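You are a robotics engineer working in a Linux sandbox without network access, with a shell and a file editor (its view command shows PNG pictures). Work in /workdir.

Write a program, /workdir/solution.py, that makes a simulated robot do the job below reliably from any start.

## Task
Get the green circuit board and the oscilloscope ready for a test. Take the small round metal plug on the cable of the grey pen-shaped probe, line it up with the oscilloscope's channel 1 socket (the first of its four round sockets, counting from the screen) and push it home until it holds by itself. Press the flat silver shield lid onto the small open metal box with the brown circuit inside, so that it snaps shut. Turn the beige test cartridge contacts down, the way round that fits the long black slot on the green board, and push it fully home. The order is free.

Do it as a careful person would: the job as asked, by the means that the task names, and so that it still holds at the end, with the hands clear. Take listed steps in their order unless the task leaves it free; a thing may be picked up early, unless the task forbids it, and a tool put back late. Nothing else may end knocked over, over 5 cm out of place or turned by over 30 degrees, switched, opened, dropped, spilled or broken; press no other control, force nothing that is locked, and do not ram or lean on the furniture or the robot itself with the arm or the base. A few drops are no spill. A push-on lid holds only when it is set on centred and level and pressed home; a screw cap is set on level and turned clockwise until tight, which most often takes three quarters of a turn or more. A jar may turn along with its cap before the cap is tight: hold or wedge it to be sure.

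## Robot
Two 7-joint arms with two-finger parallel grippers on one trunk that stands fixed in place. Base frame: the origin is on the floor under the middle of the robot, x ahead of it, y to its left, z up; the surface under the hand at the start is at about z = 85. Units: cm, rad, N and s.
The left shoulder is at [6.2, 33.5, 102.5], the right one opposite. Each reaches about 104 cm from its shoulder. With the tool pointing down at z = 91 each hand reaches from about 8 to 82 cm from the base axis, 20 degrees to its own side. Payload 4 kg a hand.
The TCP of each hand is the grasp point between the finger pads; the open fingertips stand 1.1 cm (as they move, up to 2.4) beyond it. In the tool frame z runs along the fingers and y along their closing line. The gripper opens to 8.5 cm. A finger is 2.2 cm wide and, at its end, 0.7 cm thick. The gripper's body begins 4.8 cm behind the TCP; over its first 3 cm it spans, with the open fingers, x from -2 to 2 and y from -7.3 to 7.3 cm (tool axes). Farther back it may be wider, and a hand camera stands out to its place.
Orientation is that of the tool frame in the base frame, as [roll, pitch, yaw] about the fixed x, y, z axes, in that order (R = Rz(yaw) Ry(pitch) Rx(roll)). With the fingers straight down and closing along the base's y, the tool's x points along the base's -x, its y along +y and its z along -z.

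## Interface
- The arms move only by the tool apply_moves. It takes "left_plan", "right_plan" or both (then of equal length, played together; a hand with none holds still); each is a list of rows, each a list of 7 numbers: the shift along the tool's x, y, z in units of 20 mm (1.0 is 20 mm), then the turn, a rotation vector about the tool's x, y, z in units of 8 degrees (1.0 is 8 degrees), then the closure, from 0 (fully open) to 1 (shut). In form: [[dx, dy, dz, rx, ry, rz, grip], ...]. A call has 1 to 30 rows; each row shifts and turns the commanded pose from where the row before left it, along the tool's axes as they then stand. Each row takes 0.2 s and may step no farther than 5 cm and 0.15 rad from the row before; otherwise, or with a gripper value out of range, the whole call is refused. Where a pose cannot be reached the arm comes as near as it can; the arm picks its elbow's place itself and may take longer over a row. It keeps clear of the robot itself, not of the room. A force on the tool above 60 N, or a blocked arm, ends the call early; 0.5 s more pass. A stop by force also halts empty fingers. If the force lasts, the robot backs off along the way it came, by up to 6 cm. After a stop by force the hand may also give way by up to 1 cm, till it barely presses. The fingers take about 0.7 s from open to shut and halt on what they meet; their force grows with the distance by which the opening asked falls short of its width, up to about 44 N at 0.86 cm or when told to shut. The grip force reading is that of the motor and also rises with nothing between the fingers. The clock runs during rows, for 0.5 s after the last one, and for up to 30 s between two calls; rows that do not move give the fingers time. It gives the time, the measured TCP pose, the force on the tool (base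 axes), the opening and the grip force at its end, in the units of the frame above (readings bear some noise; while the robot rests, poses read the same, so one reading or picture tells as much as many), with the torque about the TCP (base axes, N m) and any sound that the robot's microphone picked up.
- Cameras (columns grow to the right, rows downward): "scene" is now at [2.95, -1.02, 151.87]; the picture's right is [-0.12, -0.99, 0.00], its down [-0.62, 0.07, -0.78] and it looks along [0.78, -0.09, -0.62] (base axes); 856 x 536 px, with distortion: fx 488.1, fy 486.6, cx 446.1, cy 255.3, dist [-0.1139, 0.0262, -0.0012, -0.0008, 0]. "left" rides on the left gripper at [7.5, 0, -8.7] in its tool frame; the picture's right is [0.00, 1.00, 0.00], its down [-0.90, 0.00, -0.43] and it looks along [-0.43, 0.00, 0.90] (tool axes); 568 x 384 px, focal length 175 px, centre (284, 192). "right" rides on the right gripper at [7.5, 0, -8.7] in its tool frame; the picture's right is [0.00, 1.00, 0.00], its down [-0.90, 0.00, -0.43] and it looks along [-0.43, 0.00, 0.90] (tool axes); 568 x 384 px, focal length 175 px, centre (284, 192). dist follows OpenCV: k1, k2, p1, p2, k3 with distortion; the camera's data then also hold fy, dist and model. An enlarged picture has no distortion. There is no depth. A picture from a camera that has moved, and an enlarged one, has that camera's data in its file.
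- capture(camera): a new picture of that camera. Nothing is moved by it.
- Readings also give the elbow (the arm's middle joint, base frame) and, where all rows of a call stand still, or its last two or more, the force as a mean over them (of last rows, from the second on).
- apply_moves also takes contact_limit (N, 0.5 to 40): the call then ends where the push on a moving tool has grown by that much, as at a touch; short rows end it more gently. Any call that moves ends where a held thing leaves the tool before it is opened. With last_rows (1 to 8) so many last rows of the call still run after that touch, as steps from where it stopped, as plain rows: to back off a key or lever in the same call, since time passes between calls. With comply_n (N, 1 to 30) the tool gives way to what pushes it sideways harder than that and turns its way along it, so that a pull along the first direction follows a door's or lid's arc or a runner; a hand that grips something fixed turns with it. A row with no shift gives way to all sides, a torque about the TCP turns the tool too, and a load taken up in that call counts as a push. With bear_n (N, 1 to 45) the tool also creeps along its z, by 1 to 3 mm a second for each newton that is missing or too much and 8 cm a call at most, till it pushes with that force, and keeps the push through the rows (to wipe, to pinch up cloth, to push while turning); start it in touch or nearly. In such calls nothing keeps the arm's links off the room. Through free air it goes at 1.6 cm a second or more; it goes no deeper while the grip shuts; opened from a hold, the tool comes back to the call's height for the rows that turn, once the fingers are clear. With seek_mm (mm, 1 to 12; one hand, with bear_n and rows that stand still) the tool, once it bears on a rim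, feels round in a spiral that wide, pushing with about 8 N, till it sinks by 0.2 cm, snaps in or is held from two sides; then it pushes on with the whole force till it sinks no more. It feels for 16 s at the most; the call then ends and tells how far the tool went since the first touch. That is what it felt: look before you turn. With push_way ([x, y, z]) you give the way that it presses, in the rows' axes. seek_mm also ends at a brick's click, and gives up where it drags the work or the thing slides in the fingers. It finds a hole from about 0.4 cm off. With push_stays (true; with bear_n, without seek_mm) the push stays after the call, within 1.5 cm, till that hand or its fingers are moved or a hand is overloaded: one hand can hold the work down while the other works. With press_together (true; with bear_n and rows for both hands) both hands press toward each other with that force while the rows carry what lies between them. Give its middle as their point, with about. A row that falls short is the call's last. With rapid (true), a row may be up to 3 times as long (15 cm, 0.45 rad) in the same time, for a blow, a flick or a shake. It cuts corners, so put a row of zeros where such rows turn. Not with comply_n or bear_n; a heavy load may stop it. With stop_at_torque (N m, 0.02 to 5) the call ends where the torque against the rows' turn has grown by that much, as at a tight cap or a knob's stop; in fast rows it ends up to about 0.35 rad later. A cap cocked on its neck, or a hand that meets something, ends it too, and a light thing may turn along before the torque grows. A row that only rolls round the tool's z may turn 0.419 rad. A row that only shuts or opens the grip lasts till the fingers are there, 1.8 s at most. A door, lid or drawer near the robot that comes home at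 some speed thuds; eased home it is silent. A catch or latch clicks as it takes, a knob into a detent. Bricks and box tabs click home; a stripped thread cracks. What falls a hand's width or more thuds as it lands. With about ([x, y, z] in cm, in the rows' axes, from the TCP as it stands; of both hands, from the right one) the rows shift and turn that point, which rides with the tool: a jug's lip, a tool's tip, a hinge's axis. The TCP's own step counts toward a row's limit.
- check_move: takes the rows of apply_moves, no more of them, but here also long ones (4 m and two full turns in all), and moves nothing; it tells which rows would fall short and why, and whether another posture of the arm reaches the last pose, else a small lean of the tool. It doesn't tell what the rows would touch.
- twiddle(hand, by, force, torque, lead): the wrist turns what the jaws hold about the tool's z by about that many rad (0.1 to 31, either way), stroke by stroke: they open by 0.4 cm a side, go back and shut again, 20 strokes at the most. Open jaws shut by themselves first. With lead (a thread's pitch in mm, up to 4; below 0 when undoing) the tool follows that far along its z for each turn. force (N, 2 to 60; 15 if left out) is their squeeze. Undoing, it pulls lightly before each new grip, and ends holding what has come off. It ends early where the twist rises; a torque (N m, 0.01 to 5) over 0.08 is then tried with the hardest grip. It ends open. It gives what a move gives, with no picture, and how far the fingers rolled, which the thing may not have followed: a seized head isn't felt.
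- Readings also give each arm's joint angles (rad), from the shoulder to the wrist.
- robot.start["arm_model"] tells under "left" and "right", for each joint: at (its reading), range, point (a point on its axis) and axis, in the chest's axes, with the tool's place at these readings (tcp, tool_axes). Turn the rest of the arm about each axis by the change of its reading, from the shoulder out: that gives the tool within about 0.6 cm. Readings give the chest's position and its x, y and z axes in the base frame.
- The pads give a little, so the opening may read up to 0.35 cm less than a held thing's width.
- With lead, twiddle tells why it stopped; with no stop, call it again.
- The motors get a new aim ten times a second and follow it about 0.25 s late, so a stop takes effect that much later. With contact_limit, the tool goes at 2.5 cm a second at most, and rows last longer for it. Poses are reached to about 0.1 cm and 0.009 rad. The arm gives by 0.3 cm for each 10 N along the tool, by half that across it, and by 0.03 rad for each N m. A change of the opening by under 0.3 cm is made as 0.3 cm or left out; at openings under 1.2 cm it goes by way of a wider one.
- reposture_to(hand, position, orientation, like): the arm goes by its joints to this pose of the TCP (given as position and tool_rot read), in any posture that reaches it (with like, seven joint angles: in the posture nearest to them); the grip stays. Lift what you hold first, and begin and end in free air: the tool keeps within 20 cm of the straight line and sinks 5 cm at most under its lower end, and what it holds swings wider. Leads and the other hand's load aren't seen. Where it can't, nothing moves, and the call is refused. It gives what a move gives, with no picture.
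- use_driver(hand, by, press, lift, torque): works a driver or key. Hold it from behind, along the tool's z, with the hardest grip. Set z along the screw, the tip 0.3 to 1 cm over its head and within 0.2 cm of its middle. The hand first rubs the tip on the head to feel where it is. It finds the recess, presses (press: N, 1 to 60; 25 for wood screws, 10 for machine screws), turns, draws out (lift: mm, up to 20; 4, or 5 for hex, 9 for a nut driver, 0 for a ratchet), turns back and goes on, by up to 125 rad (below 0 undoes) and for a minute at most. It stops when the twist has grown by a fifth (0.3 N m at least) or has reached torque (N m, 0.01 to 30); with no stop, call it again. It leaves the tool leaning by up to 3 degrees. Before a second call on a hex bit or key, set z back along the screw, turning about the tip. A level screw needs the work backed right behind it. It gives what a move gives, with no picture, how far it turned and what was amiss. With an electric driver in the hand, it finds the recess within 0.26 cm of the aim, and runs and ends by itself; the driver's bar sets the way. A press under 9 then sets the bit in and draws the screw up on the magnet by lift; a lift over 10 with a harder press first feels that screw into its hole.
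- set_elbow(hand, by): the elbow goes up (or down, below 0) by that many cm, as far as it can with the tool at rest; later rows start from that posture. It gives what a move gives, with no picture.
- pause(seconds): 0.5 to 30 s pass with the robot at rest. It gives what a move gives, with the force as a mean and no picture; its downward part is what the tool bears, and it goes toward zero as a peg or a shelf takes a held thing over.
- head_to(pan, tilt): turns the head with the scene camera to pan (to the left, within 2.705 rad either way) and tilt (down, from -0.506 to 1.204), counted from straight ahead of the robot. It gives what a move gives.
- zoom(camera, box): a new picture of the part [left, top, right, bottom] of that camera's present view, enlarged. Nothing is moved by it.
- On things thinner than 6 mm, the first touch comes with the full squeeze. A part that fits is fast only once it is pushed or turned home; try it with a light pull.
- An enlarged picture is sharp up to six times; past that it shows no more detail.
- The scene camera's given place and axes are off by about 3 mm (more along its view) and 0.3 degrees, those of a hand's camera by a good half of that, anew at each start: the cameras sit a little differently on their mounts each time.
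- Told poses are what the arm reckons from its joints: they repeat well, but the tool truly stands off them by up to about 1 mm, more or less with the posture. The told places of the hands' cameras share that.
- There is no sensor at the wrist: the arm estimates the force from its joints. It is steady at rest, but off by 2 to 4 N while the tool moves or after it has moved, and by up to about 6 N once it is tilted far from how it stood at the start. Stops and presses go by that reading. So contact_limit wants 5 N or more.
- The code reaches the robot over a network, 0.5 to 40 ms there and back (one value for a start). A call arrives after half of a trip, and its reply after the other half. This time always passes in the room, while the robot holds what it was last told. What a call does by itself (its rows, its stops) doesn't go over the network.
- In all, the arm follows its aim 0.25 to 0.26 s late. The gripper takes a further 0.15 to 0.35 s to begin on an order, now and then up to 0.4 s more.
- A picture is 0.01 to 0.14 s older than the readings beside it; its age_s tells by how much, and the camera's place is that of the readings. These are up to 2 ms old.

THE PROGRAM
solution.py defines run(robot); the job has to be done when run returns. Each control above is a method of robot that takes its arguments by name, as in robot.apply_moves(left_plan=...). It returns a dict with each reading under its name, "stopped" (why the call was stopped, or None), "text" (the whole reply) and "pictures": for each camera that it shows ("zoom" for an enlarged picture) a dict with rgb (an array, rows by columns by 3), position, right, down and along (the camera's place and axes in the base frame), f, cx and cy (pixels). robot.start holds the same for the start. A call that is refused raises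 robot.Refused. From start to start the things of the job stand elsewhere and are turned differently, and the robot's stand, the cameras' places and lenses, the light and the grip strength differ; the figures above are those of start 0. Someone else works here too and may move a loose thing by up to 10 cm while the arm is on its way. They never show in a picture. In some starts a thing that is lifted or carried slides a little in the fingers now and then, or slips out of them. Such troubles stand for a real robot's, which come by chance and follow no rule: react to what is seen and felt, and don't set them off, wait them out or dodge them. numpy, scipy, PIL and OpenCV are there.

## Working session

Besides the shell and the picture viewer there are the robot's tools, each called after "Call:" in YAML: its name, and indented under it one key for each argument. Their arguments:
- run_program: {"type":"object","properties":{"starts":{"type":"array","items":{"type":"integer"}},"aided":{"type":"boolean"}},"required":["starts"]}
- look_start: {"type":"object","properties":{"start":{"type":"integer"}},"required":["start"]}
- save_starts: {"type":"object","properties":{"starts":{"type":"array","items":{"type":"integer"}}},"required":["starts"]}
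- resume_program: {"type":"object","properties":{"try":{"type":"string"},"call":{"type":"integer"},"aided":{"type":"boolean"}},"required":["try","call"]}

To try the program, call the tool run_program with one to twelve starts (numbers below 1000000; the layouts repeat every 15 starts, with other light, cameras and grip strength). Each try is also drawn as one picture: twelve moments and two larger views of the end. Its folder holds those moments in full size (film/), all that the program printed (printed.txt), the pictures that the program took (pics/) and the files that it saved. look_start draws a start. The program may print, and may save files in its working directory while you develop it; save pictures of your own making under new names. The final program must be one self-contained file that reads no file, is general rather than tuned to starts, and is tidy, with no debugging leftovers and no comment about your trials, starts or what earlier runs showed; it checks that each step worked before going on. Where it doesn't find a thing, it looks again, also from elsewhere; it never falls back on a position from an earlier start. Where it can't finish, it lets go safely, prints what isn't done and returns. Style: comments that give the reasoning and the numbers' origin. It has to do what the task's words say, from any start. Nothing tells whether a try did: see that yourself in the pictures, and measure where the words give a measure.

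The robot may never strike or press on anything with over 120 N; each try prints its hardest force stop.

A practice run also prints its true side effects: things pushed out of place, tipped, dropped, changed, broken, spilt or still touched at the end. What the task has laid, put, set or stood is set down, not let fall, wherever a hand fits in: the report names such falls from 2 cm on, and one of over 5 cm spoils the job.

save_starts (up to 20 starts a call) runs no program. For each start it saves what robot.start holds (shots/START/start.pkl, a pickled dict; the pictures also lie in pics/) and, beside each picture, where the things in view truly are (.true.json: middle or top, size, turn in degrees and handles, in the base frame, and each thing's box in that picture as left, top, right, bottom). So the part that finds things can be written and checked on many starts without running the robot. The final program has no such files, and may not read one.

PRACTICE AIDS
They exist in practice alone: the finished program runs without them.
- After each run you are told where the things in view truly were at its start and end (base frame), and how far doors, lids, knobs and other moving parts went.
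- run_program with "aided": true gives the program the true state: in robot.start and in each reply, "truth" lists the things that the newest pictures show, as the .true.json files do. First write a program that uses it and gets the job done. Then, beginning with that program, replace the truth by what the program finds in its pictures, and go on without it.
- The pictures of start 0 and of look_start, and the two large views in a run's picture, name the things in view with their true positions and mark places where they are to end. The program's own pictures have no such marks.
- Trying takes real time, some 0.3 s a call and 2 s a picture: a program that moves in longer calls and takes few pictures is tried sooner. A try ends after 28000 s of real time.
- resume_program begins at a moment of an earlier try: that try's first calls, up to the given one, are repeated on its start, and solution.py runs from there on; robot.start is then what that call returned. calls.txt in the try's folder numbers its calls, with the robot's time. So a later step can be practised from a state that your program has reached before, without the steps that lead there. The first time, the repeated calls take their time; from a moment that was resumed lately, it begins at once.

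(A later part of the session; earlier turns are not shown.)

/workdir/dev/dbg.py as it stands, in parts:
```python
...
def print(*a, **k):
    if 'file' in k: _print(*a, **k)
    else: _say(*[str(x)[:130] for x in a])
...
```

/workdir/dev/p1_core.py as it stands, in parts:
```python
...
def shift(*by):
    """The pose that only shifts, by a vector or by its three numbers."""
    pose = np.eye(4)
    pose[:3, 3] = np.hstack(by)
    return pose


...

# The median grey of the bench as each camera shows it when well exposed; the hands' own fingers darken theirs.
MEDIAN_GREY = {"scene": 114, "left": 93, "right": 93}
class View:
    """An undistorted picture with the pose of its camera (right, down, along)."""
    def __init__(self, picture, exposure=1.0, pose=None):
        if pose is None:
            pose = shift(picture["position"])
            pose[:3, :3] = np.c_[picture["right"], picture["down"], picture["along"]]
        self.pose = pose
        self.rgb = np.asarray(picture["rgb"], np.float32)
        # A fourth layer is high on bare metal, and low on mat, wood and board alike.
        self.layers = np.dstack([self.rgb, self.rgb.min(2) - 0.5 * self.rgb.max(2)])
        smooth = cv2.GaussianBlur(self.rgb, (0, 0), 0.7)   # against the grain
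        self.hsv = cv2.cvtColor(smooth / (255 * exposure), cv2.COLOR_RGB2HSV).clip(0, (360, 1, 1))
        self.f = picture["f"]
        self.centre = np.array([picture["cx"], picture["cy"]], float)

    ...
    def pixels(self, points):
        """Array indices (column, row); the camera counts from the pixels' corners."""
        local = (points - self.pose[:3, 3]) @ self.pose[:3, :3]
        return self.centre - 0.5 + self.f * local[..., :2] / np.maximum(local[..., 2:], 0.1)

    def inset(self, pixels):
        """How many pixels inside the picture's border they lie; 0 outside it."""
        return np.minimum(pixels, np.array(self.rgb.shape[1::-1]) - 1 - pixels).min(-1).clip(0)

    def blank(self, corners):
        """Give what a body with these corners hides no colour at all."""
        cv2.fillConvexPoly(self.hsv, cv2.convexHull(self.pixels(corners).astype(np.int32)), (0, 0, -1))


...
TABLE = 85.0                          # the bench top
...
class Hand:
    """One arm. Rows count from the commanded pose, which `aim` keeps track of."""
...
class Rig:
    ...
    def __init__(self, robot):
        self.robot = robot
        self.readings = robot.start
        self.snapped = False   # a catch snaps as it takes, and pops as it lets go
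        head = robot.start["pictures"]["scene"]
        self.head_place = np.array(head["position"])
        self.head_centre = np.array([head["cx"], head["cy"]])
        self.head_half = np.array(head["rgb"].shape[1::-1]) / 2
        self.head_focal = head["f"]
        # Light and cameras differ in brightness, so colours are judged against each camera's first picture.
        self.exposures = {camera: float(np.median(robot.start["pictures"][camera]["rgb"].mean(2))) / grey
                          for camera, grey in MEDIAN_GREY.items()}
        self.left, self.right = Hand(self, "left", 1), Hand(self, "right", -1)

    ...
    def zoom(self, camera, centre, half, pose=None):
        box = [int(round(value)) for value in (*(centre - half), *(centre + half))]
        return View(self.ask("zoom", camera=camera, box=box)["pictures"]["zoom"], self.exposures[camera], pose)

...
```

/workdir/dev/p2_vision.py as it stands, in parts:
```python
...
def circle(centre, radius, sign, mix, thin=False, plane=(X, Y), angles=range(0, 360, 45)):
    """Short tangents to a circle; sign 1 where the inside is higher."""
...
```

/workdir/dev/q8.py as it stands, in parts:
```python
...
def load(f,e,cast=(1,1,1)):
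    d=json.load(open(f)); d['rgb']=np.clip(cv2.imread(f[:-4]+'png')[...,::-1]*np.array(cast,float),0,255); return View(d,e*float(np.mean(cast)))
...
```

```bash
cd /workdir; sed -n 360,700p dev/p3_job.py
```

```text
            backward = grasp(pose)[:2, 2] @ inward / norm(inward) > np.sin(np.radians(20))
            if tilt(pose) > 8 or backward or hand.strain(grasp(pose)) > 0.95:
                self.take(hand, part, pose, self.rescue_grasp(hand, part, pose), max(gap, 1.1))
                self.lay_down(hand)
        pose = self.inspect(hand, part, lambda pose: grasp(pose) @ back)
        self.take(hand, part, pose, grasp(pose), gap)

    @staticmethod
    def release(hand, back=5):
        """Open a little wider than the part and draw back along the fingers."""
        hand.open_to(hand.width + (0.6 if hand.width > 5 else 1.6))
        hand.load, hand.aim = None, hand.pose
        hand.move(hand.aim @ shift(0, 0, -back), 1.0)

    def lay_down(self, hand):
        """Set the load down on the bare front of the bench, pointing to the middle.

        If it cannot be taken there, it is lowered where it is, till it touches.
        """
        part = hand.load
        slope = 30 if abs(hand.grip[1, 2]) > 0.5 else 0   # a finger under it needs room
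        lying = turn(-slope * Y) @ turn(180 * (hand.grip[2, 2] > 0.3) * X) @ inv(hand.grip)
        rise = 3.5 if part is LID else 5   # enough to clear the box, or the board
        spot = shift(37, 32 if hand is self.left else -5, part.height + rise)
        try:
            self.go(hand, self.raised(hand, hand.aim, hand.aim[2, 3] + rise), 2.0)
            self.travel(hand, hand.first_in_reach([spot @ turn(yaw * hand.side * Z) @ lying for yaw in (-90, 90)]))
        except Trouble:
            if hand.slipped:
                raise
        hand.move(shift(0, 0, TABLE - hand.aim[2, 3]) @ hand.aim, 0.4, contact_limit=TOUCH)
        self.lose(part, hand.pose @ hand.grip)
        self.release(hand)

    # -- pushing home ------------------------------------------------------

    def line_up(self, hand, target, way):
        """Bring the held part to 0.3 cm short of `target`, after a last look at how it lies in the fingers.

        Several short moves one way let the aim make up for the joints' friction.
        """
        self.go(hand, shift(-1.8 * way) @ target @ inv(hand.grip), 1.5)
        self.check_grip(hand)
        for gap in (1.1, 0.6, 0.3):
            self.go(hand, shift(-gap * way) @ target @ inv(hand.grip), 0.3)

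    def insert(self, hand, mouth, way, tip, home, first_push):
        """Push the held part's `tip` into a mouth till it snaps, `home` cm in.

        A push of `first_push` N takes it over 3 mm in, unless it sits on the rim. Then the
        hand feels for the mouth, if that is within the 3 mm that it feels round.
        """
        self.line_up(hand, mouth @ inv(tip), way)
        push = Push(hand, mouth @ inv(tip), way, home)
        push.press(first_push)
        if not self.rig.snapped:
            self.check_grip(hand)
            astray = norm(np.cross(carried(hand.pose @ hand.grip, place(tip)) - place(mouth), way))
            if push.depth < 0.3 and astray < 0.3:
                push.seek()
        # The catch only takes a part that stands straight, so it is rocked to 2.5 and 5 degrees either way.
        for angle in (0, 2.5, -5, 7.5, -10):
            if not self.rig.snapped and push.depth > 0.3:
                push.rock(tip, angle)
                push.press(FIRM)
        push.finish()

    def let_go(self, hand):
        """Let go of a part that has snapped home, and see that it stays."""
        part, pose = hand.load, hand.pose @ hand.grip
        self.release(hand, 3)
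        _, match = fit(hand.look_at(part.edges, pose, 1.3), part.edges, pose, (0.3, 0.3, 0.3, 1, 1, 1), 0.5)
        if not self.rig.snapped or match < MATCH - 0.2:   # what it sits in hides some of its edges
            self.lose(part, pose)
            raise Trouble(f"the {part.name} does not stay")

    # -- the lid -----------------------------------------------------------

    def lid_grasp(self, lid):
        """Square over its ends, the fingertips 1 mm above its rim.

        After a miss the sides serve by turns, for something may lie in a finger's way.
        """
        across = self.misses % 2
        above = lid @ shift(0, 0, fingertips(LID.size[across]) - 0.3)
        return min((above @ tool(yaw + 90 * across) for yaw in (90, -90)), key=self.left.strain)

    def carry_lid(self, goal):
        """Lift the lid gently, turn it there and take it across, low over the bench.

        A long way leads along the bare front of the bench, where a fall would hit nothing.
        """
        hand = self.left
        turned = over(goal, *place(hand.aim)[:2])
        lifted = turned @ turn(heading((inv(turned) @ hand.aim)[:, 0]) * Z)
        rising = [shift(share * (place(lifted) - place(hand.aim))) @ hand.aim for share in (0.2, 0.6)]
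        far = turned[1, 3] - goal[1, 3] > 18
        detour = [over(goal, 42, y) for y in (turned[1, 3], goal[1, 3] + 8)] if far else []
        self.go(hand, goal, via=[*rising, lifted, turned, *detour])

    def box_under_lid(self, box):
        """The box's pose by what shows of its rim past the held lid; None if it has gone from there.

        The near side alone makes up 0.63 of the edges, so a match of 0.8 needs the corners too.
        """
        view = self.left.look_at(rim_edges, box, 1.0)
        for off in (0, -0.25, 0.25):   # a fall of the lid may have nudged it
            pose, match = fit(view, rim_edges, box @ shift(off, off, 0), RESTING)
            if match > 0.8 and (abs(place(pose) - place(box)) < (0.5, 0.5, 0.2)).all():
                self.places[BOX] = levelled(pose)
                return self.places[BOX]
        return None

    def shut_lid(self):
        """The held lid hides most of the box, so the empty hand measures the box first."""
        hand = self.left
        fresh = hand.load is None
        if fresh:
            if LID not in self.fallen:   # a fallen lid may lie on the box
                self.inspect(hand, BOX, lambda box: shift(place(box) + (-7, 0, 7)) @ tool())
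            self.pick(hand, LID, self.lid_grasp, 1.1)
        box = self.whereabouts(BOX)
        # It fits both ways round; the first brings its holes nearest to the trimmers.
        seat = hand.first_in_reach([LID_SEAT, LID_SEAT @ turn(180 * Z)], lambda seat: box @ seat @ inv(hand.grip))

        def above(box, height):
            return shift(0, 0, height) @ box @ seat @ inv(hand.grip)

        if fresh:
            self.carry_lid(above(box, 1.8))
            box = self.box_under_lid(box)
        if not fresh or box is None:
            # Drawn back 7 cm, the lid leaves the camera a free view straight down into the box.
            box = self.inspect(hand, BOX, lambda box: above(box, 1.8) @ shift(-7, 0, 0))
            self.go(hand, above(box, 1.8), 2.0)
        self.check_grip(hand)
        self.go(hand, above(box, 0.35), 0.35)
        push = Push(hand, box @ seat, -Z, home=0.3)
        hand.push_to(above(box, -0.1))
        push.press(FIRM)
        push.finish()
        self.let_go(hand)

    # -- the cartridge -----------------------------------------------------

    @staticmethod
    def cartridge_grasp(cartridge):
        """By its two narrow sides, leaning back 33 degrees: for reach, and to leave its top end free."""
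        return face_up(cartridge) @ shift(-0.4, 0, 1.37) @ tool(0, 33)

    def hand_over(self, slot):
        """Pass the cartridge to the right hand, low over the bare front of the bench.

        That hand takes it by its faces, from the top end, and leans along the slot no
        more than it has to for reach. The cartridge slopes so that both hands clear the bench.
        """
        left, right = self.hands
        seated = slot @ UPRIGHT @ inv(CARD_TIP)
        grasps = [shift(1.6, 0, 0) @ axes(Y, -X) @ turn(lean * Y) for lean in sorted(range(-36, 16, 2), key=abs)]
        grasp = right.first_in_reach(grasps, lambda grasp: seated @ grasp)
        meeting = shift(40, 4, 93) @ turn(-90 * Z) @ turn(-30 * Y) @ turn(-10 * X)
        if left.grip[2, 2] > 0:   # it was lying on its face
            meeting = meeting @ turn(180 * X)
        # The hands close in by turns, so that neither sweeps through the other's place.
        self.go(left, shift(0, 8, 0) @ meeting @ inv(left.grip), 3.0)
        right.open_to(3.5)
        self.travel(right, meeting @ shift(9, 0, 0) @ grasp)
        self.check_grip(left)
        self.go(left, meeting @ inv(left.grip), 2.0)
        self.go(right, meeting @ shift(5, 0, 0) @ grasp, 1.5)
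        self.check_grip(left)
        cartridge = left.pose @ left.grip
        self.go(right, cartridge @ shift(4.5, 0, 0) @ grasp, 1.5)
        self.go(right, cartridge @ grasp, 0.5, contact_limit=TOUCH + 3)
        self.seize(right, CARTRIDGE, cartridge)
        self.release(left)
        self.park(left)

    def slot_vantage(self, slot):
        """Drawn back along the slot till the camera sees all of it past the cartridge's corner."""
        hand = self.right
        above = shift(0, 0, 2.5) @ slot @ UPRIGHT @ inv(CARD_TIP)
        vantages = []
        for lean in range(0, -31, -3):
            swung = above @ inv(hand.grip) @ turn(lean * Y)
            eye = carried(inv(slot) @ swung, place(hand.camera))
            corner = carried(inv(slot) @ swung @ hand.grip, np.array(CARTRIDGE.size) * (-0.5, 0.5, 0))
            hidden = corner[1] - (eye[1] - corner[1]) * corner[2] / (eye[2] - corner[2])
            vantages.append(shift(-(hidden + 3.5) * slot[:3, 1]) @ swung)   # the slot's ears end 3 cm out
        return hand.first_in_reach(vantages)

    def clear_socket(self, socket):
        """If the seated cartridge bars the way to the socket, slide the board aside by it.

        The hand with the plug is 13 cm wide, and lower than the cartridge's top
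        within 12 cm of the socket. The board goes well under the 5 cm that it may.
        """
        hand = self.right
        corners = carried(inv(socket) @ hand.pose @ hand.grip, [(0, y, z) for y in (-3.6, 3.6) for z in (-0.7, 0.7)])
        side = np.sign(corners[:, 1].mean())
        overlap = (7 - side * corners[corners[:, 0] > -12, 1]).max(initial=0)
        if overlap > 0:
            hand.move(shift(side * min(overlap, 3.2) * socket[:3, 1]) @ hand.aim, 0.3, contact_limit=12)

    def seat_cartridge(self):
        left, right = self.hands
        socket, slot = self.whereabouts(SOCKET), self.whereabouts(SLOT)
        if right.load is None:
            if left.load is None:
                # Opened no wider than this, the fingers stay clear of the power supply beside it.
                self.pick(left, CARTRIDGE, self.cartridge_grasp, 0.65)
                self.go(left, shift(0, 0, 1) @ left.aim, 0.8)
                self.go(left, shift(-4, -2, 3) @ left.aim, 2.0)
                self.check_grip(left)
            self.hand_over(slot)
        slot = self.inspect(right, SLOT, self.slot_vantage)
        # The bench backs the board, so the first push may be firm enough for the catch.
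        self.insert(right, slot @ UPRIGHT, -Z, CARD_TIP, home=0.9, first_push=22)
        self.clear_socket(socket)
        self.let_go(right)

    # -- the plug ----------------------------------------------------------

    @staticmethod
    def plug_grasp(plug, lean):
        """By the dark body, from behind, the lower corners of the 2.2 cm wide fingers just off the bench."""
        tips = shift(0.8, 0, 1.1 * np.sin(np.radians(lean)) - 0.6)
        return plug @ tips @ tool(0, lean) @ shift(0, 0, -fingertips(PLUG.size[1]))

    def hold_scope(self, socket):
        """The oscilloscope is too light to take the plug's push, so the shut left hand presses it down.

        The fingertips go to its top, 14.4 cm above the sockets and clear of its buttons and its handle.
        """
        hand = self.left
        top = hand.first_in_reach([socket @ shift(4.3, 6, 14.4) @ tool(-35, lean) @ shift(0, 0, -fingertips(0))
                                   for lean in range(40, 66, 2)])
        hand.open_to(0)
        self.travel(hand, shift(-8, 4, 6) @ top)
        self.go(hand, shift(0, 0, 2.5) @ top, 2.0)
        if not hand.move(shift(0, 0, -1.5) @ top, 0.4, contact_limit=TOUCH + 1):
            raise Trouble("the left hand did not meet the oscilloscope's top")
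        way = hand.pose[:3, :3].T @ (-Z - 0.1 * socket[:3, 0])   # down, and a little against the plug
        hand.play(hand.rest(4), bear_n=FIRM, push_way=way.tolist(), push_stays=True)

    def connect_plug(self):
        hand = self.right
        socket = self.whereabouts(SOCKET)
        if hand.load is None:
            # The least lean that reaches the socket keeps the hand highest over the board.
            pushed = socket @ shift(2.5, 0, 0) @ inv(PLUG_TIP)
            lean = hand.first_in_reach(range(40, 66), lambda lean: self.plug_grasp(pushed, lean))
            self.pick(hand, PLUG, lambda pose: self.plug_grasp(pose, lean), 1.7)
            self.go(hand, shift(0, 0, 1) @ hand.aim, 0.8)
            self.check_grip(hand)
            # The cable has to pass in front of the soldering iron that stands between, and over the cartridge.
            self.go(hand, shift(min(56 - hand.aim[0, 3], 0), 6, 97 - hand.aim[2, 3]) @ hand.aim)
            self.go(hand, shift(55, place(socket)[1] - 26, 97) @ tool(0, lean))
            self.go(hand, shift(66, place(socket)[1] - 2, 98) @ tool(0, lean))
        socket = self.inspect(hand, SOCKET, lambda socket: socket @ shift(-5, 0, 5) @ inv(hand.grip @ PLUG_TIP))
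        try:
            self.hold_scope(socket)
            # The left hand may have shifted the oscilloscope a little.
            self.go(hand, socket @ shift(-3, 0, 2) @ inv(hand.grip @ PLUG_TIP), 1.5)
            socket = self.measure(hand, SOCKET, socket)
            if socket is None:
                raise Trouble("the socket is no longer in front of the plug")
            # A light first push, for on the socket's rim a hard one would turn the plug in the fingers.
            self.insert(hand, socket, socket[:3, 0], PLUG_TIP, home=1.25, first_push=11)
            self.let_go(hand)
        finally:
            self.lift_off(self.left)

    # -- the whole ---------------------------------------------------------

    def recover(self):
        """After trouble: see what the hands still hold, and get the empty ones clear."""
        for hand in self.hands:
            hand.aim = hand.pose
            if hand.load:
                hand.play(hand.rest(3))   # empty jaws need a moment to run shut
                if not hand.holds:
                    self.lose(hand.load, hand.pose @ hand.grip)
                    hand.load = None
            if hand.load is None and hand.pose[2, 3] < CLEAR:
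                hand.open_to(hand.reading("opening") + 1.0)
                hand.move(hand.aim @ shift(0, 0, -5), 1.5)

    def start_afresh(self):
        """Lay down what is held and forget where things are, lest a bad grip or a false find go on failing."""
        for hand in self.hands:
            if hand.load:
                self.lay_down(hand)
        self.places, self.tiles = {}, []

    def attempt(self, action):
        """Tell whether an action went through; if not, leave the hands ready for the next."""
        try:
            action()
        except Trouble as trouble:
            print(f"Trouble: {trouble}.")
            with contextlib.suppress(Trouble):
                self.recover()
            return False
        return True

    def complete(self, step):
        """Up to three rounds of four tries; the hands are empty after each."""
        for _ in range(3):
            if any(self.attempt(step) for _ in range(4)):
                return True
            self.attempt(self.start_afresh)
        return False

    def get_ready(self):
        for hand in self.hands:
            self.calibrate(hand)
            self.park(hand)

    def get_clear(self):
        for hand in self.hands:
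            hand.move(self.raised(hand, hand.aim), 2.0)
            hand.move(shift(-8, 0, 2) @ hand.aim)


def run(robot):
    job = Job(robot)
    job.attempt(job.get_ready)
    # The plug comes last, so that its cable never lies in the way.
    steps = {"shutting the lid": job.shut_lid,
             "seating the cartridge": job.seat_cartridge,
             "connecting the plug": job.connect_plug}
    undone = [name for name, step in steps.items() if not job.complete(step)]
    job.attempt(job.get_clear)
    print(f"Not done: {', '.join(undone)}." if undone else "All three steps are done.")
```

```bash
cd /workdir; cat dev/dbg.py; echo ------; cat dev/inj7.py; echo ------; cat dev/q9.py; echo -----; cat dev/q10.py; echo -----; cat dev/q11.py; echo ----; cat dev/q13.py; ls runs | tail -30
```

```text
# ------------------------------------------------------------ development only
import pickle as _pk, traceback as _tb
np.set_printoptions(precision=2, suppress=True, linewidth=200)
_S = dict(n=0, rig=None, calls=0, fits=[], log=open('log.txt', 'w'))
def _six(p): return np.r_[place(p), turn_between(np.eye(4), p)]
def _p(*a, loud=False):
    t = '%5.1f' % (_S['rig'].readings['time'] if _S['rig'] else 0)
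    print(t, *a, file=_S['log'], flush=True)
    if loud: _print(t, *a)
_print = print
def _say(*a): _p('#%d' % _S['calls'], *a, loud=True)
_call = Rig.call
def call(self, control, **a):
    _S['rig'] = self; _S['calls'] += 1
    r = _call(self, control, **a)
    for h in ('left', 'right'):
        q = np.degrees(r[h + '_joint angles'])
        if abs(q[2]) > abs(_S.setdefault(h, (0, np.zeros(7)))[1][2]): _S[h] = (_S['calls'], q)
    extra = [l[:150] for l in r['text'].split('\n') if any(k in l for k in ('heard', 'reach', 'short', 'seek', 'sank', 'felt', 'slid')) and not l.startswith('stopped')]
    if r['stopped'] or extra: _p('  call', _S['calls'], 'STOP' if r['stopped'] else '', (r['stopped'] or '')[:90], extra)
    return r
Rig.call = call
_zoom = Rig.zoom
def zoom(self, *a):
    _S['calls'] += 1
    return _zoom(self, *a)
Rig.zoom = zoom
_look = Hand.look
def look(self, points, margin):
    v = _look(self, points, margin); _S['n'] += 1; v.n = _S['n']; v.tcp = self.pose; v.hand = self.name; _S['fits'] = []; _S['view'] = v
    return v
Hand.look = look
def _keep(tag, **more):
    v = _S['view']
    _pk.dump(dict(rgb=v.rgb.astype(np.uint8), f=v.f, cx=v.centre[0], cy=v.centre[1], pose=v.pose, tcp=v.tcp, hand=v.hand, fits=_S['fits'], **more), open(f'v_{v.n:02d}_{tag}.pkl', 'wb'))
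_fit = fit
def fit(view, outline, guess, slack, reach=0.3, frame=None):
    p, q = _fit(view, outline, guess, slack, reach, frame); _S['fits'].append((guess, p, q)); return p, q
_search = search
def search(*a):
    r = _search(*a); _S['scores'].append(r[1]); return r
_locate = locate
def locate(views, part, centre, reach, fallen, passed=()):
    _S['scores'] = []
    p = _locate(views, part, centre, reach, fallen, passed)
    _p('locate', part.name, 'head' if len(views) != 1 else f'v{views[0].n}', None if p is None else np.r_[place(p), heading(p[:, 0]), p[2, 2]], np.array(_S['scores'][1::2]))
    if len(views) == 1: _keep('wide_' + part.name, centre=centre)
    return p
def _wrap(cls, name):
    old = getattr(cls, name)
    if isinstance(cls.__dict__[name], staticmethod): old = (lambda g: lambda self, *a, **k: g(*a, **k))(old)
    def deco(f):
        setattr(cls, name, lambda self, *a, **k: f(old, self, *a, **k))
    return deco
@_wrap(Job, 'measure')
def _(old, self, hand, part, guess, *a):
    p = old(self, hand, part, guess, *a); _keep('at_' + part.name, result=p)
    _p('measure', part.name, f"v{_S['n']}", None if p is None else np.r_[place(p), heading(p[:, 0]), tilt(p)], 'match', np.array(sorted(f[2] for f in _S['fits'])[::-1])[:4])
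    return p
@_wrap(Job, 'check_grip')
def _(old, self, hand):
    was = hand.grip
    try: old(self, hand)
    finally:
        _keep('held_' + hand.load.name + '_' + hand.name, old=was, grip=hand.grip)
        d = hand.grip @ inv(was); m = place(hand.grip) - place(was)
        _p('SLID' if norm(m) > .22 else 'grip', hand.name, hand.load.name, f"v{_S['n']}", m, turn_between(np.eye(4), d), 'match %.2f' % max(f[2] for f in _S['fits']), len(_S['fits']), 'open', hand.reading('opening'))
def _off(push):
    hand = push.hand; tip = {CARTRIDGE: CARD_TIP, PLUG: PLUG_TIP}.get(hand.load, np.eye(4))
    return _six(inv(push.target @ tip) @ hand.pose @ hand.grip @ tip)
@_wrap(Push, '__init__')
def _(old, self, hand, *a, **k):
    old(self, hand, *a, **k); _S["push"] = self
    _p('lined up', hand.load.name, 'call', _S['calls'], _off(self), 'twist %.0f strain %.2f lean %.0f q7 %.0f' % (hand.swing_and_yaw(hand.pose)[2], hand.strain(hand.pose), norm(hand.swing_and_yaw(hand.pose)[0]), np.degrees(hand.reading('joint angles')[6])))
@_wrap(Hand, 'push_to')
def _(old, self, goal, step=.2, **o):
    r = old(self, goal, step, **o); push = _S.get('push')
    if push and push.hand is self and self.load: _p('   push d %.2f' % push.depth, _off(push), 'F', self.force - push.unloaded, 'left F', self.rig.left.force if self.load is PLUG else '')
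    return r
@_wrap(Push, 'seek')
def _(old, self):
    _p('SEEK', self.hand.load.name); old(self); _p('   sought d %.2f' % self.depth, _off(self))
@_wrap(Push, 'finish')
def _(old, self):
    try: old(self)
    finally: _S['push'] = None
@_wrap(Job, 'clear_socket')
def _(old, self, socket):
    a = self.right.pose; f = self.right.force; old(self, socket); _p('board slid', place(self.right.pose) - place(a), self.right.force - f)
@_wrap(Job, 'unfold')
def _(old, self, hand):
    q = np.degrees(hand.reading('joint angles')).round(); t = self.rig.readings['time']; old(self, hand)
    _p('unfold', hand.name, q, np.degrees(hand.reading('joint angles')).round(), '%.1f s' % (self.rig.readings['time'] - t))
@_wrap(Job, 'lay_down')
def _(old, self, hand):
    _p('LAY DOWN', hand.load.name); old(self, hand)
@_wrap(Job, 'let_go')
def _(old, self, hand):
    name = hand.load.name; n = _S['n']
    try: old(self, hand)
    finally:
        if _S['n'] > n and _S['fits']:
            _keep('done_' + name); g, p, q = max(_S['fits'], key=lambda f: f[2])
            _p('DONE', name, 'call', _S['calls'], 'by sight moved', _six(inv(g) @ p), 'match %.2f' % q, 'at', place(p))
@_wrap(Job, 'box_under_lid')
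def _(old, self, box):
    p = old(self, box); _keep('rim_box', result=p); g, b, q = _S['fits'][-1]
    _p('rim', f"v{_S['n']}", 'OK' if p is not None else 'GONE', _six(inv(box) @ b), np.array([f[2] for f in _S['fits']]))
    return p
@_wrap(Job, 'calibrate')
def _(old, self, hand):
    old(self, hand); _keep('fingers_' + hand.name); _p('camera', hand.name, place(hand.camera) - place(HAND_CAMERA), 'match %.2f' % _S['fits'][-1][2])
@_wrap(Job, 'seize')
def _(old, self, hand, part, pose, *a):
    try: old(self, hand, part, pose, *a)
    finally: _p('seize', part.name, 'call', _S['calls'], 'opening', hand.reading('opening'), 'grip', hand.reading('grip_force'), 'F', hand.force, 'tcp z %.2f' % hand.pose[2, 3], 'in tool', place(inv(hand.pose) @ pose))
def print(*a, **k):
    if 'file' in k: _print(*a, **k)
    else: _say(*[str(x)[:130] for x in a])
_run = run
def run(robot):
    try: _run(robot)
    except Exception: _print(_tb.format_exc()); _p(_tb.format_exc())
    for h in ('left', 'right'): _p('most turned shoulder', h, _S[h][0], _S[h][1].round())
------

# ---- dev: artificial colour casts
import os
_N = int(os.getcwd().split('start')[-1]) if 'start' in os.getcwd() else -1
_W, _C, _GR, _M = (1.08, 1, .92), (.92, 1, 1.08), (.95, 1.05, .95), (1.05, .95, 1.05)
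_G = {1010: (_W, _C, _GR), 1011: (_C, _GR, _M), 1012: (_GR, _M, _W), 1014: (_M, _W, _C)}.get(_N)
if _G:
    _G = dict(zip(('scene', 'left', 'right'), _G))
    def _gain(p, c): p['rgb'] = np.clip(p['rgb'] * np.array(_G[c]), 0, 255).round().astype(np.uint8)
    _ask = Rig.ask
    def ask(self, control, **a):
        r = _ask(self, control, **a)
        if control == 'zoom': _gain(r['pictures']['zoom'], a['camera'])
        return r
    Rig.ask = ask
------
exec(open('/workdir/dev/q8.py').read().split("if __name__")[0])
import collections
np.set_printoptions(precision=2,suppress=True,linewidth=190)
A=sum((pickle.load(open(f'/workdir/dev/views{k}.pkl','rb')) for k in(0,1)),[]); P={p.name:p for p in PARTS}
D=collections.defaultdict(list); S=collections.defaultdict(list)
for s,name,c,r,fs,p,sc in A:
    part=P[name]; kind='head' if c=='scene' else 'hand'; S[name,kind].append((sc,s))
    if sc<.45: continue
    ds=[json.load(open(f)) for f in fs]
    def inset(d):
        v=View(dict(d,rgb=np.zeros((4,4,3)))); q=v.pixels(place(p)); return min(*q,*(np.array((856,536) if c=='scene' else (568,384))-q))
    v=load(fs[int(np.argmax([inset(d) for d in ds]))],expo(r,c))
    for i,(t,at,size) in enumerate(part.patches):
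        pts=carried(p,np.array(at)+np.array([[x*size[0],y*size[1],0] for x in np.linspace(-.35,.35,9) for y in np.linspace(-.35,.35,9)])); px=v.pixels(pts).round().astype(int).clip(0,np.array(v.hsv.shape[1::-1])-1)
        h=v.hsv[px[:,1],px[:,0]].copy(); h[:,0]=(h[:,0]+40)%360-40
        D[name,i].append([*np.median(h,0),t(v.hsv)[px[:,1],px[:,0]].mean()])
for k in S: x=sorted(S[k]); print(k,len(x),'median %.2f'%x[len(x)//2][0],'lowest',[(round(float(a),2),b) for a,b in x[:4]])
for (name,i),x in D.items():
    x=np.array(x); q=np.percentile(x,[0,2,50,98,100],axis=0).T
    print(name,i,'H',q[0].round().astype(int),'S',q[1],'V',q[2],'pass',q[3][:3])
-----
exec(open('/workdir/dev/q8.py').read().split("if __name__")[0].replace('p2_vision.py',__import__('sys').argv[1]))
import collections
A=sum((pickle.load(open(f'/workdir/dev/views{k}.pkl','rb')) for k in(0,1)),[]); P={p.name:p for p in PARTS}
a=.07; CASTS=[(1,1,1),(1+a,1,1-a),(1-a,1,1+a),(1-a/2,1+a/2,1-a/2),(1+a/2,1-a/2,1+a/2),(1-a,1,1)]
D=collections.defaultdict(list)
for s,name,c,r,fs,p,sc in A:
    if sc<.45 or (s%2 and s not in(1099,131,85)): continue
    part=P[name]; ds=[json.load(open(f)) for f in fs]
    def inset(d):
        v=View(dict(d,rgb=np.zeros((4,4,3)))); q=v.pixels(place(p)); return min(*q,*(np.array((856,536) if c=='scene' else (568,384))-q))
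    fs=[f for f,d in zip(fs,ds) if inset(d)>-20]; e=expo(r,c)
    D[name,'head' if c=='scene' else 'hand'].append([search([load(f,e,k) for f in fs],part.patches,part.height,place(p),(.3,.3),.1,[heading(p[:,0])])[1] for k in CASTS])
for k,x in D.items():
    x=np.array(x); print(k,len(x),'least',P[k[0]].least,'min',x.min(0).round(2),'misses',(x<P[k[0]].least).sum(0))
-----
exec(open('/workdir/dev/q8.py').read().split("if __name__")[0].replace('p2_vision.py',__import__('sys').argv[1]))
import collections
A=sum((pickle.load(open(f'/workdir/dev/views{k}.pkl','rb')) for k in(0,1)),[]); P={p.name:p for p in PARTS}
D=collections.defaultdict(list)
pick=(1099,131,85,121,30,58,51,124,139,1089,1050,112,132,133,136,137,138,140)
for s,name,c,r,fs,p,sc in A:
    if s not in pick or name in('lid','box') or sc<.45: continue
    part=P[name]; V=[load(f,expo(r,c)) for f in fs]; region=((60,0),(36,75)) if c=='scene' else (place(p),(11,11))
    looks=[(name,part.patches)]+([('face down',part.fallen_looks[0][2])] if part is CARTRIDGE else [])
    for tag,patches in looks:
        q,x=search(V,patches,part.height,*region,.3,range(0,360,10),[place(p)])
        q,x=search(V,patches,part.height,place(q),(.8,.8),.1,heading(q[:,0])+np.arange(-10,11,2))
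        if norm(place(q)-place(p))>2.8: D[tag,'head' if c=='scene' else 'hand'].append((round(float(x),2),s,place(q)[:2].round().astype(int).tolist()))
for k,x in D.items(): x=sorted(x)[::-1]; print(k,len(x),'median',x[len(x)//2][0],x[:3])
----
import sys,pickle,glob,re,json
exec(open('/workdir/dev/p1_core.py').read()); exec(open('/workdir/dev/p2_vision.py').read())
A,B=[pickle.load(open(f'/tmp/q12_{k}.pkl','rb')) for k in('old','new')]; ims=[]
for k in [('/035_start59','9','cartridge'),('/035_start85','8','plug'),('/035_start85','13','plug'),('/035_start85','14','plug'),('/036_start56','8','plug'),('/036_start70','8','plug')]:
    r='/workdir/runs'+k[0]; d=pickle.load(open(f'{r}/v_{int(k[1]):02d}_wide_{k[2]}.pkl','rb'))
    e=float(np.median(cv2.imread(f"{r}/pics/000_{d['hand']}.png").mean(2)))/93; v=View(d,e,d['pose']); im=d['rgb'].copy()
    for p,c in((A[k],(255,0,0)),(B[k],(0,255,0))):
        if p is not None:
            a,b=v.pixels(carried(p,[(-2,0,0),(3,0,0)])).astype(int).tolist(); cv2.arrowedLine(im,a,b,c,1,cv2.LINE_AA)
    cv2.putText(im,f'{k[0]} {k[1]} e={e:.2f}',(4,14),0,.5,(255,255,0),1); ims.append(im)
    print(k,[l.strip()[:90] for l in open(r+'/log.txt') if f'v{k[1]} ' in l or f'v{int(k[1])+1} ' in l])
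cv2.imwrite('/workdir/view/m.png',np.vstack([np.hstack(ims[:3]),np.hstack(ims[3:])])[...,::-1])
038_start135
038_start136
038_start137
038_start138
038_start139
038_start140
044_start1001
044_start1002
044_start1003
044_start1007
044_start1008
044_start1050
044_start1076
044_start1085
044_start1089
044_start1099
044_start131
044_start139
045_start1004
045_start1010
045_start1011
045_start1012
045_start1014
045_start1040
045_start1045
045_start1054
045_start1056
045_start1092
045_start1098
045_start1099
```

```bash
cd /workdir; cat dev/q8.py; echo ----; cat dev/q12.py; ls shots | head -3; ls shots/1098 shots/1098/pics; python3 - <<'E'
import cv2,numpy as np
ims=[]
for s in (1098,1099,1092,1040):
    row=[cv2.resize(cv2.imread(f'/workdir/shots/{s}/pics/000_{c}.png'),(400,260)) for c in ('scene','left','right')]
    ims.append(np.hstack(row))
cv2.imwrite('/workdir/view/m.png',np.vstack(ims))
E
```

```text
# gathers, for every start run so far, the head's tiles and the hand's first wide picture of each part, with the part's pose in them
import sys
exec(open('/workdir/dev/p1_core.py').read()); exec(open('/workdir/dev/p2_vision.py').read())
import json,glob,os,pickle
cv2.setNumThreads(1)
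PARTS=(LID,BOX,CARTRIDGE,SLOT,SOCKET,PLUG)
def expo(r,c): return float(np.median(cv2.imread(f'{r}/pics/000_{c}.png').mean(2)))/MEDIAN_GREY[c]
def load(f,e,cast=(1,1,1)):
    d=json.load(open(f)); d['rgb']=np.clip(cv2.imread(f[:-4]+'png')[...,::-1]*np.array(cast,float),0,255); return View(d,e*float(np.mean(cast)))
if __name__=='__main__':
    k=int(sys.argv[1]); runs={}
    for r in sorted(glob.glob('/workdir/runs/0[2-4]*_start*')):
        n=int(r.split('/')[-1][:3]); s=int(r.split('start')[1])
        if n in(21,22,26,33,37,38,44) and s not in(1001,1002,1003,1007,1008): runs[s]=r
    out=[]; ref={}
    for s,r in sorted(runs.items()):
        if s%15%2!=k: continue
        fs=sorted(glob.glob(r+'/pics/*_zoom.json')); ds=[json.load(open(f)) for f in fs]
        heads=[f for f,d in zip(fs,ds) if d['position'][2]>140][:6]
        if len(heads)<6: continue
        T=[load(f,expo(r,'scene')) for f in heads]
        for part in PARTS:
            if (s%15,part) not in ref: ref[s%15,part]=locate(T,part,(60,0),(36,75),False)
            g=ref[s%15,part]
            if g is None: del ref[s%15,part]; continue
            yaws=heading(g[:,0])+np.arange(-4,5,2)
            p,sc=search(T,part.patches,part.height,place(g),(2,2),.1,yaws); out.append((s,part.name,'scene',r,heads,p,sc))
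            c='left' if part in(LID,BOX,CARTRIDGE) else 'right'
            for f,d in zip(fs,ds):
                if d['position'][2]<118 and d['f']<400:
                    v=load(f,expo(r,c)); px=v.pixels(place(p))
                    if norm(px-(284,192))<45 and v.depth(place(p))<26:
                        q,sc=search([v],part.patches,part.height,place(p),(2.2,2.2),.1,yaws); out.append((s,part.name,c,r,[f],q,sc)); break
    pickle.dump(out,open(f'/workdir/dev/views{k}.pkl','wb'))
----
import sys,pickle,glob,re,json
new=sys.argv[1]=='new'
exec(open('/workdir/dev/p1_core.py').read()); exec(open('/workdir/dev/'+('p2_vision.py' if new else 'p2_vision_v10.py')).read())
cv2.setNumThreads(1); out={}
for r in sorted(glob.glob('/workdir/runs/03[56]_start*')):
    log=open(r+'/log.txt').read()
    if 'STAGED' not in log: continue
    n=0
    for name,v,found in re.findall(r'locate (cartridge|plug) v(\d+) (None|\[)',log.split('STAGED')[1]):
        n+=1
        if n>4: break
        d=pickle.load(open(f'{r}/v_{int(v):02d}_wide_{name}.pkl','rb'))
        e=float(np.median(cv2.imread(f"{r}/pics/000_{d['hand']}.png").mean(2)))/93 if new else 1.0
        view=View(d,e,d['pose']); opening=4.4 if name=='plug' else 7.85
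        ends = ((1.2, opening / 2, opening / 2 + 0.9, fingertips(opening)), (2, opening / 2, 7.3, -4.8))
        for side in (1, -1): view.blank(carried(d['tcp'], [(x, side * y, z) for half, inner, outer, z in ends for x in (-half, half) for y in (inner, outer)]))
        out[r[-12:],v,name]=locate([view],CARTRIDGE if name=='cartridge' else PLUG,d['centre'],(11,11),True)
pickle.dump(out,open(f'/tmp/q12_{sys.argv[1]}.pkl','wb'))
0
1
10
shots/1098:
pics
start.pkl

shots/1098/pics:
000_left.json
000_left.png
000_left.true.json
000_right.json
000_right.png
000_right.true.json
000_scene.json
000_scene.png
000_scene.true.json
```

View /workdir/view/m.png

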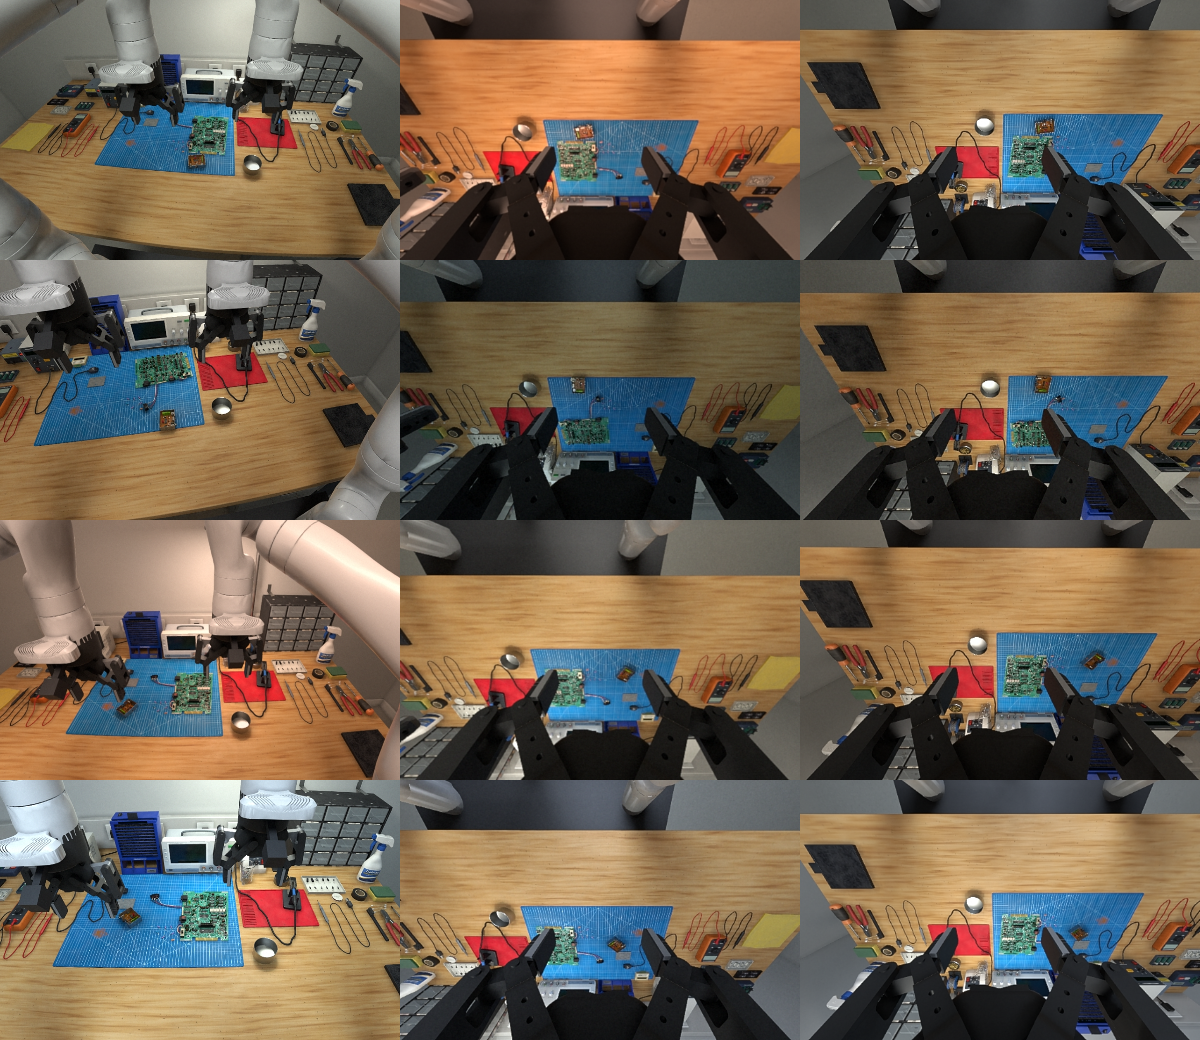

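```bash
cd /workdir; cat > dev/w1.py <<'E'
import pickle,glob,numpy as np,cv2
exec(open('/workdir/dev/p1_core.py').read())
np.set_printoptions(precision=2,suppress=True,linewidth=190)
R={c:[] for c in('scene','left','right')}
strip=np.stack(np.meshgrid(np.arange(32,46,.5),np.arange(-20,20.1,.5),[85.]),-1).reshape(-1,3)
S=sorted(int(p.split('/')[-1]) for p in glob.glob('/workdir/shots/*') if p.split('/')[-1].isdigit())
for s in S:
    st=pickle.load(open(f'/workdir/shots/{s}/start.pkl','rb'))
    for c in R:
        v=View(st['pictures'][c]); px=v.pixels(strip); ok=v.inset(px)>0; px=px[ok].round().astype(int)
        w=v.rgb[px[:,1],px[:,0]]; wood=np.median(w,0)
        hs=v.hsv[px[:,1],px[:,0]]; share=((hs[:,0]>10)&(hs[:,0]<60)&(hs[:,1]>.25)).mean()
        if c=='scene':
            top=v.rgb[:120].reshape(-1,3); ch=(top.max(1)-top.min(1))/top.max(1).clip(1); g=top[(ch<.35)&(top.max(1)<240)&(top.min(1)>40)]
        else:
            g=np.vstack([v.rgb[:30,:30].reshape(-1,3),v.rgb[:30,-30:].reshape(-1,3)])
        grey=np.median(g,0)
        R[c].append([s,*wood,*grey,np.median(v.rgb.mean(2)),ok.mean(),share,(w.max(1)>=254).mean()])
pickle.dump(R,open('/tmp/w1.pkl','wb'))
for c,x in R.items():
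    x=np.array(x); w=np.log(x[:,1:4]); g=np.log(x[:,4:7])
    wc=np.c_[w[:,0]-w[:,2],2*w[:,1]-w[:,0]-w[:,2]]; gc=np.c_[g[:,0]-g[:,2],2*g[:,1]-g[:,0]-g[:,2]]
    print(c,len(x),'wood',np.median(x[:,1:4],0),'grey',np.median(x[:,4:7],0),'inview min',x[:,8].min(),'woodshare min',np.sort(x[:,9])[:3],'clipped',np.sort(x[:,10])[-4:])
    print('  sd wood',wc.std(0),'sd grey',gc.std(0),'sd diff',(wc-gc).std(0),'range diff',(wc-gc-np.median(wc-gc,0)).min(0),(wc-gc-np.median(wc-gc,0)).max(0),'range grey',(gc-np.median(gc,0)).min(0),(gc-np.median(gc,0)).max(0))
    b=np.log(x[:,1:4].mean(1)); m=np.log(x[:,7]); print('  brightness sd wood',b.std().round(3),'median',m.std().round(3),'diff',(b-m).std().round(3),'range',(b-m-np.median(b-m)).min().round(2),(b-m-np.median(b-m)).max().round(2))
    for s in (1098,1099,1092,1040):
        i=list(x[:,0]).index(s); print('   ',s,wc[i]-np.median(wc,0),gc[i]-np.median(gc,0),x[i,1:4])
E
python3 dev/w1.py
```

```text
scene 115 wood [181. 142.  94.] grey [146. 144. 140.] inview min 0.3602292768959436 woodshare min [0.78 0.86 0.87] clipped [0.   0.   0.   0.19]
  sd wood [0.06 0.03] sd grey [0.06 0.03] sd diff [0.03 0.02] range diff [-0.08 -0.08] [0.09 0.03] range grey [-0.16 -0.08] [0.27 0.06]
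  brightness sd wood 0.097 median 0.1 diff 0.033 range -0.07 0.08
    1098 [-0.02  0.05] [-0.02  0.06] [170. 137.  89.]
    1099 [0.02 0.02] [0.02 0.02] [167. 130.  84.]
    1092 [ 0.24 -0.05] [ 0.27 -0.06] [211. 142.  85.]
    1040 [-0.14  0.01] [-0.13  0.03] [208. 175. 123.]
left 115 wood [184. 142.  93.] grey [94. 91. 84.] inview min 1.0 woodshare min [0.87 0.87 0.88] clipped [0.  0.  0.  0.4]
  sd wood [0.07 0.03] sd grey [0.08 0.03] sd diff [0.04 0.02] range diff [-0.11 -0.03] [0.08 0.05] range grey [-0.22 -0.12] [0.31 0.08]
  brightness sd wood 0.12 median 0.13 diff 0.026 range -0.08 0.05
    1098 [ 0.3 -0.1] [ 0.31 -0.1 ] [234. 149.  88.]
    1099 [-0.14  0.08] [-0.22  0.08] [116. 101.  68.]
    1092 [0.02 0.01] [0.02 0.01] [205.  159.  102.5]
    1040 [-0.14 -0.04] [-0.19 -0.03] [201. 165. 118.]
right 115 wood [181. 142.  92.] grey [90. 89. 82.] inview min 1.0 woodshare min [0.86 0.87 0.87] clipped [0.   0.   0.03 0.13]
  sd wood [0.05 0.03] sd grey [0.07 0.03] sd diff [0.04 0.02] range diff [-0.1  -0.05] [0.08 0.04] range grey [-0.19 -0.07] [0.16 0.07]
  brightness sd wood 0.111 median 0.12 diff 0.025 range -0.08 0.07
    1098 [-0.03  0.01] [-0.04  0.02] [187. 149.  99.]
    1099 [0.04 0.02] [0.   0.03] [167. 129.  82.]
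    1092 [0.05 0.  ] [0.06 0.01] [193. 147.  94.]
    1040 [-0.11 -0.03] [-0.18 -0.03] [204. 166. 117.]
```

```bash
cd /workdir; cp dev/p1_core.py dev/p1_core_v10b.py; cp dev/p2_vision.py dev/p2_vision_v10b.py; cp dev/p3_job.py dev/p3_job_v10b.py
python3 - <<'E'
p='/workdir/dev/p1_core.py'; s=open(p).read()
old=s[s.index("# The median grey of the bench as each camera"):s.index("        self.f = picture[\"f\"]")]
new='''WOOD = np.array([182, 142, 93])   # the bare bench as a well set camera shows it


class View:
    """An undistorted picture with the pose of its camera (right, down, along), rid of that camera's `gains`."""

    def __init__(self, picture, gains=(1, 1, 1), pose=None):
        if pose is None:
            pose = shift(picture["position"])
            pose[:3, :3] = np.c_[picture["right"], picture["down"], picture["along"]]
        self.pose = pose
        # All colours end at the same level, so that a burnt-out white stays white.
        self.rgb = np.minimum(picture["rgb"] / np.array(gains), 255 / max(gains)).astype(np.float32)
        # A fourth layer is high on bare metal, and low on mat, wood and board alike.
        self.layers = np.dstack([self.rgb, self.rgb.min(2) - 0.5 * self.rgb.max(2)])
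        smooth = cv2.GaussianBlur(self.rgb, (0, 0), 0.7)   # against the grain
        self.hsv = cv2.cvtColor(smooth / 255, cv2.COLOR_RGB2HSV).clip(0, (360, 1, 1))
'''
s=s.replace(old,new)
old=s[s.index("        # Light and cameras differ in brightness"):s.index("        self.left, self.right = Hand(self")]
new='''        self.gains = {camera: colour_gains(picture) for camera, picture in robot.start["pictures"].items()}
'''
s=s.replace(old,new).replace("self.exposures[camera]","self.gains[camera]")
old='''        cv2.fillConvexPoly(self.hsv, cv2.convexHull(self.pixels(corners).astype(np.int32)), (0, 0, -1))
'''
new=old+'''

def colour_gains(picture):
    """How brightly a camera shows red, green and blue in this light, judged by the bare front of the bench."""
    view = View(picture)
    pixels = view.pixels(np.array(list(itertools.product(range(32, 47), range(-20, 21), [TABLE]))))
    columns, rows = pixels[view.inset(pixels) > 0].astype(int).T
    return np.median(view.rgb[rows, columns], axis=0) / WOOD
'''
s=s.replace(old,new)
open(p,'w').write(s)
E
cat > dev/w2.py <<'E'
# gains of every camera in every run and saved start
import glob,json,pickle
exec(open('/workdir/dev/p1_core.py').read())
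np.set_printoptions(precision=2,suppress=True,linewidth=190)
G={}
for r in sorted(glob.glob('/workdir/runs/0[2-4]*_start*'))+sorted(glob.glob('/workdir/shots/*')):
    s=int(r.split('start')[1]) if 'runs' in r else int(r.split('/')[-1])
    for c in('scene','left','right'):
        if (s,c) in G: continue
        try: d=json.load(open(f'{r}/pics/000_{c}.json')); d['rgb']=cv2.imread(f'{r}/pics/000_{c}.png')[...,::-1]
        except Exception: continue
        if 'runs' in r and norm(np.array(d['position'])[2]-130)>30: continue
        G[s,c]=colour_gains(d)
pickle.dump(G,open('/workdir/dev/gains.pkl','wb'))
K=list(G); x=np.array([G[k] for k in K]); l=np.log(x)
print(len(K),'cameras')
for name,v in(('bright',l.mean(1)),('R/B',l[:,0]-l[:,2]),('G',2*l[:,1]-l[:,0]-l[:,2])):
    o=v.argsort(); print(name,'sd %.3f'%v.std())
    for i in [*o[:4],*o[-4:]]: print('   ',K[i],x[i],'%.2f'%v[i])
E
python3 dev/w2.py
```

```text
633 cameras
bright sd 0.121
    (14, 'left') [0.67 0.68 0.7 ] -0.38
    (1099, 'left') [0.64 0.71 0.73] -0.37
    (83, 'scene') [0.71 0.69 0.71] -0.35
    (1089, 'scene') [0.75 0.74 0.72] -0.31
    (1085, 'left') [1.38 1.44 1.53] 0.37
    (115, 'left') [1.35 1.47 1.54] 0.37
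    (71, 'left') [1.4  1.54 1.58] 0.41
    (131, 'scene') [1.4  1.79 1.97] 0.53
R/B sd 0.060
    (131, 'scene') [1.4  1.79 1.97] -0.34
    (1077, 'scene') [1.  1.  1.2] -0.18
    (61, 'left') [1.09 1.16 1.29] -0.17
    (6, 'right') [1.14 1.2  1.33] -0.16
    (10, 'left') [1.15 1.04 1.  ] 0.14
    (97, 'scene') [0.95 0.87 0.81] 0.16
    (1092, 'scene') [1.15 0.99 0.9 ] 0.24
    (1098, 'left') [1.28 1.04 0.95] 0.30
G sd 0.031
    (1077, 'scene') [1.  1.  1.2] -0.17
    (1098, 'left') [1.28 1.04 0.95] -0.11
    (1054, 'left') [0.85 0.81 0.85] -0.09
    (1004, 'scene') [0.99 0.96 1.01] -0.09
    (71, 'left') [1.4  1.54 1.58] 0.07
    (92, 'left') [0.86 0.92 0.9 ] 0.07
    (1099, 'left') [0.64 0.71 0.73] 0.08
    (131, 'scene') [1.4  1.79 1.97] 0.15
```

```bash
cd /workdir; cat > dev/w3.py <<'E'
import glob,json,pickle
exec(open('/workdir/dev/p1_core.py').read())
ims=[]
for s,c in((1077,'scene'),(131,'scene'),(71,'left'),(1004,'scene'),(97,'scene'),(1054,'left')):
    r=(glob.glob(f'/workdir/shots/{s}')+sorted(glob.glob(f'/workdir/runs/0[2-4]*_start{s}')))[0]
    d=json.load(open(f'{r}/pics/000_{c}.json')); im=cv2.imread(f'{r}/pics/000_{c}.png'); d['rgb']=im[...,::-1]
    v=View(d); px=v.pixels(np.array(list(itertools.product(range(32, 47), range(-20, 21), [TABLE]))))
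    for p in px.astype(int): cv2.circle(im,tuple(p.tolist()),1,(0,0,255),-1)
    ims.append(cv2.resize(im,(480,310)))
cv2.imwrite('/workdir/view/m.png',np.vstack([np.hstack(ims[:3]),np.hstack(ims[3:])]))
E
python3 dev/w3.py
```

```text
(no output)
```

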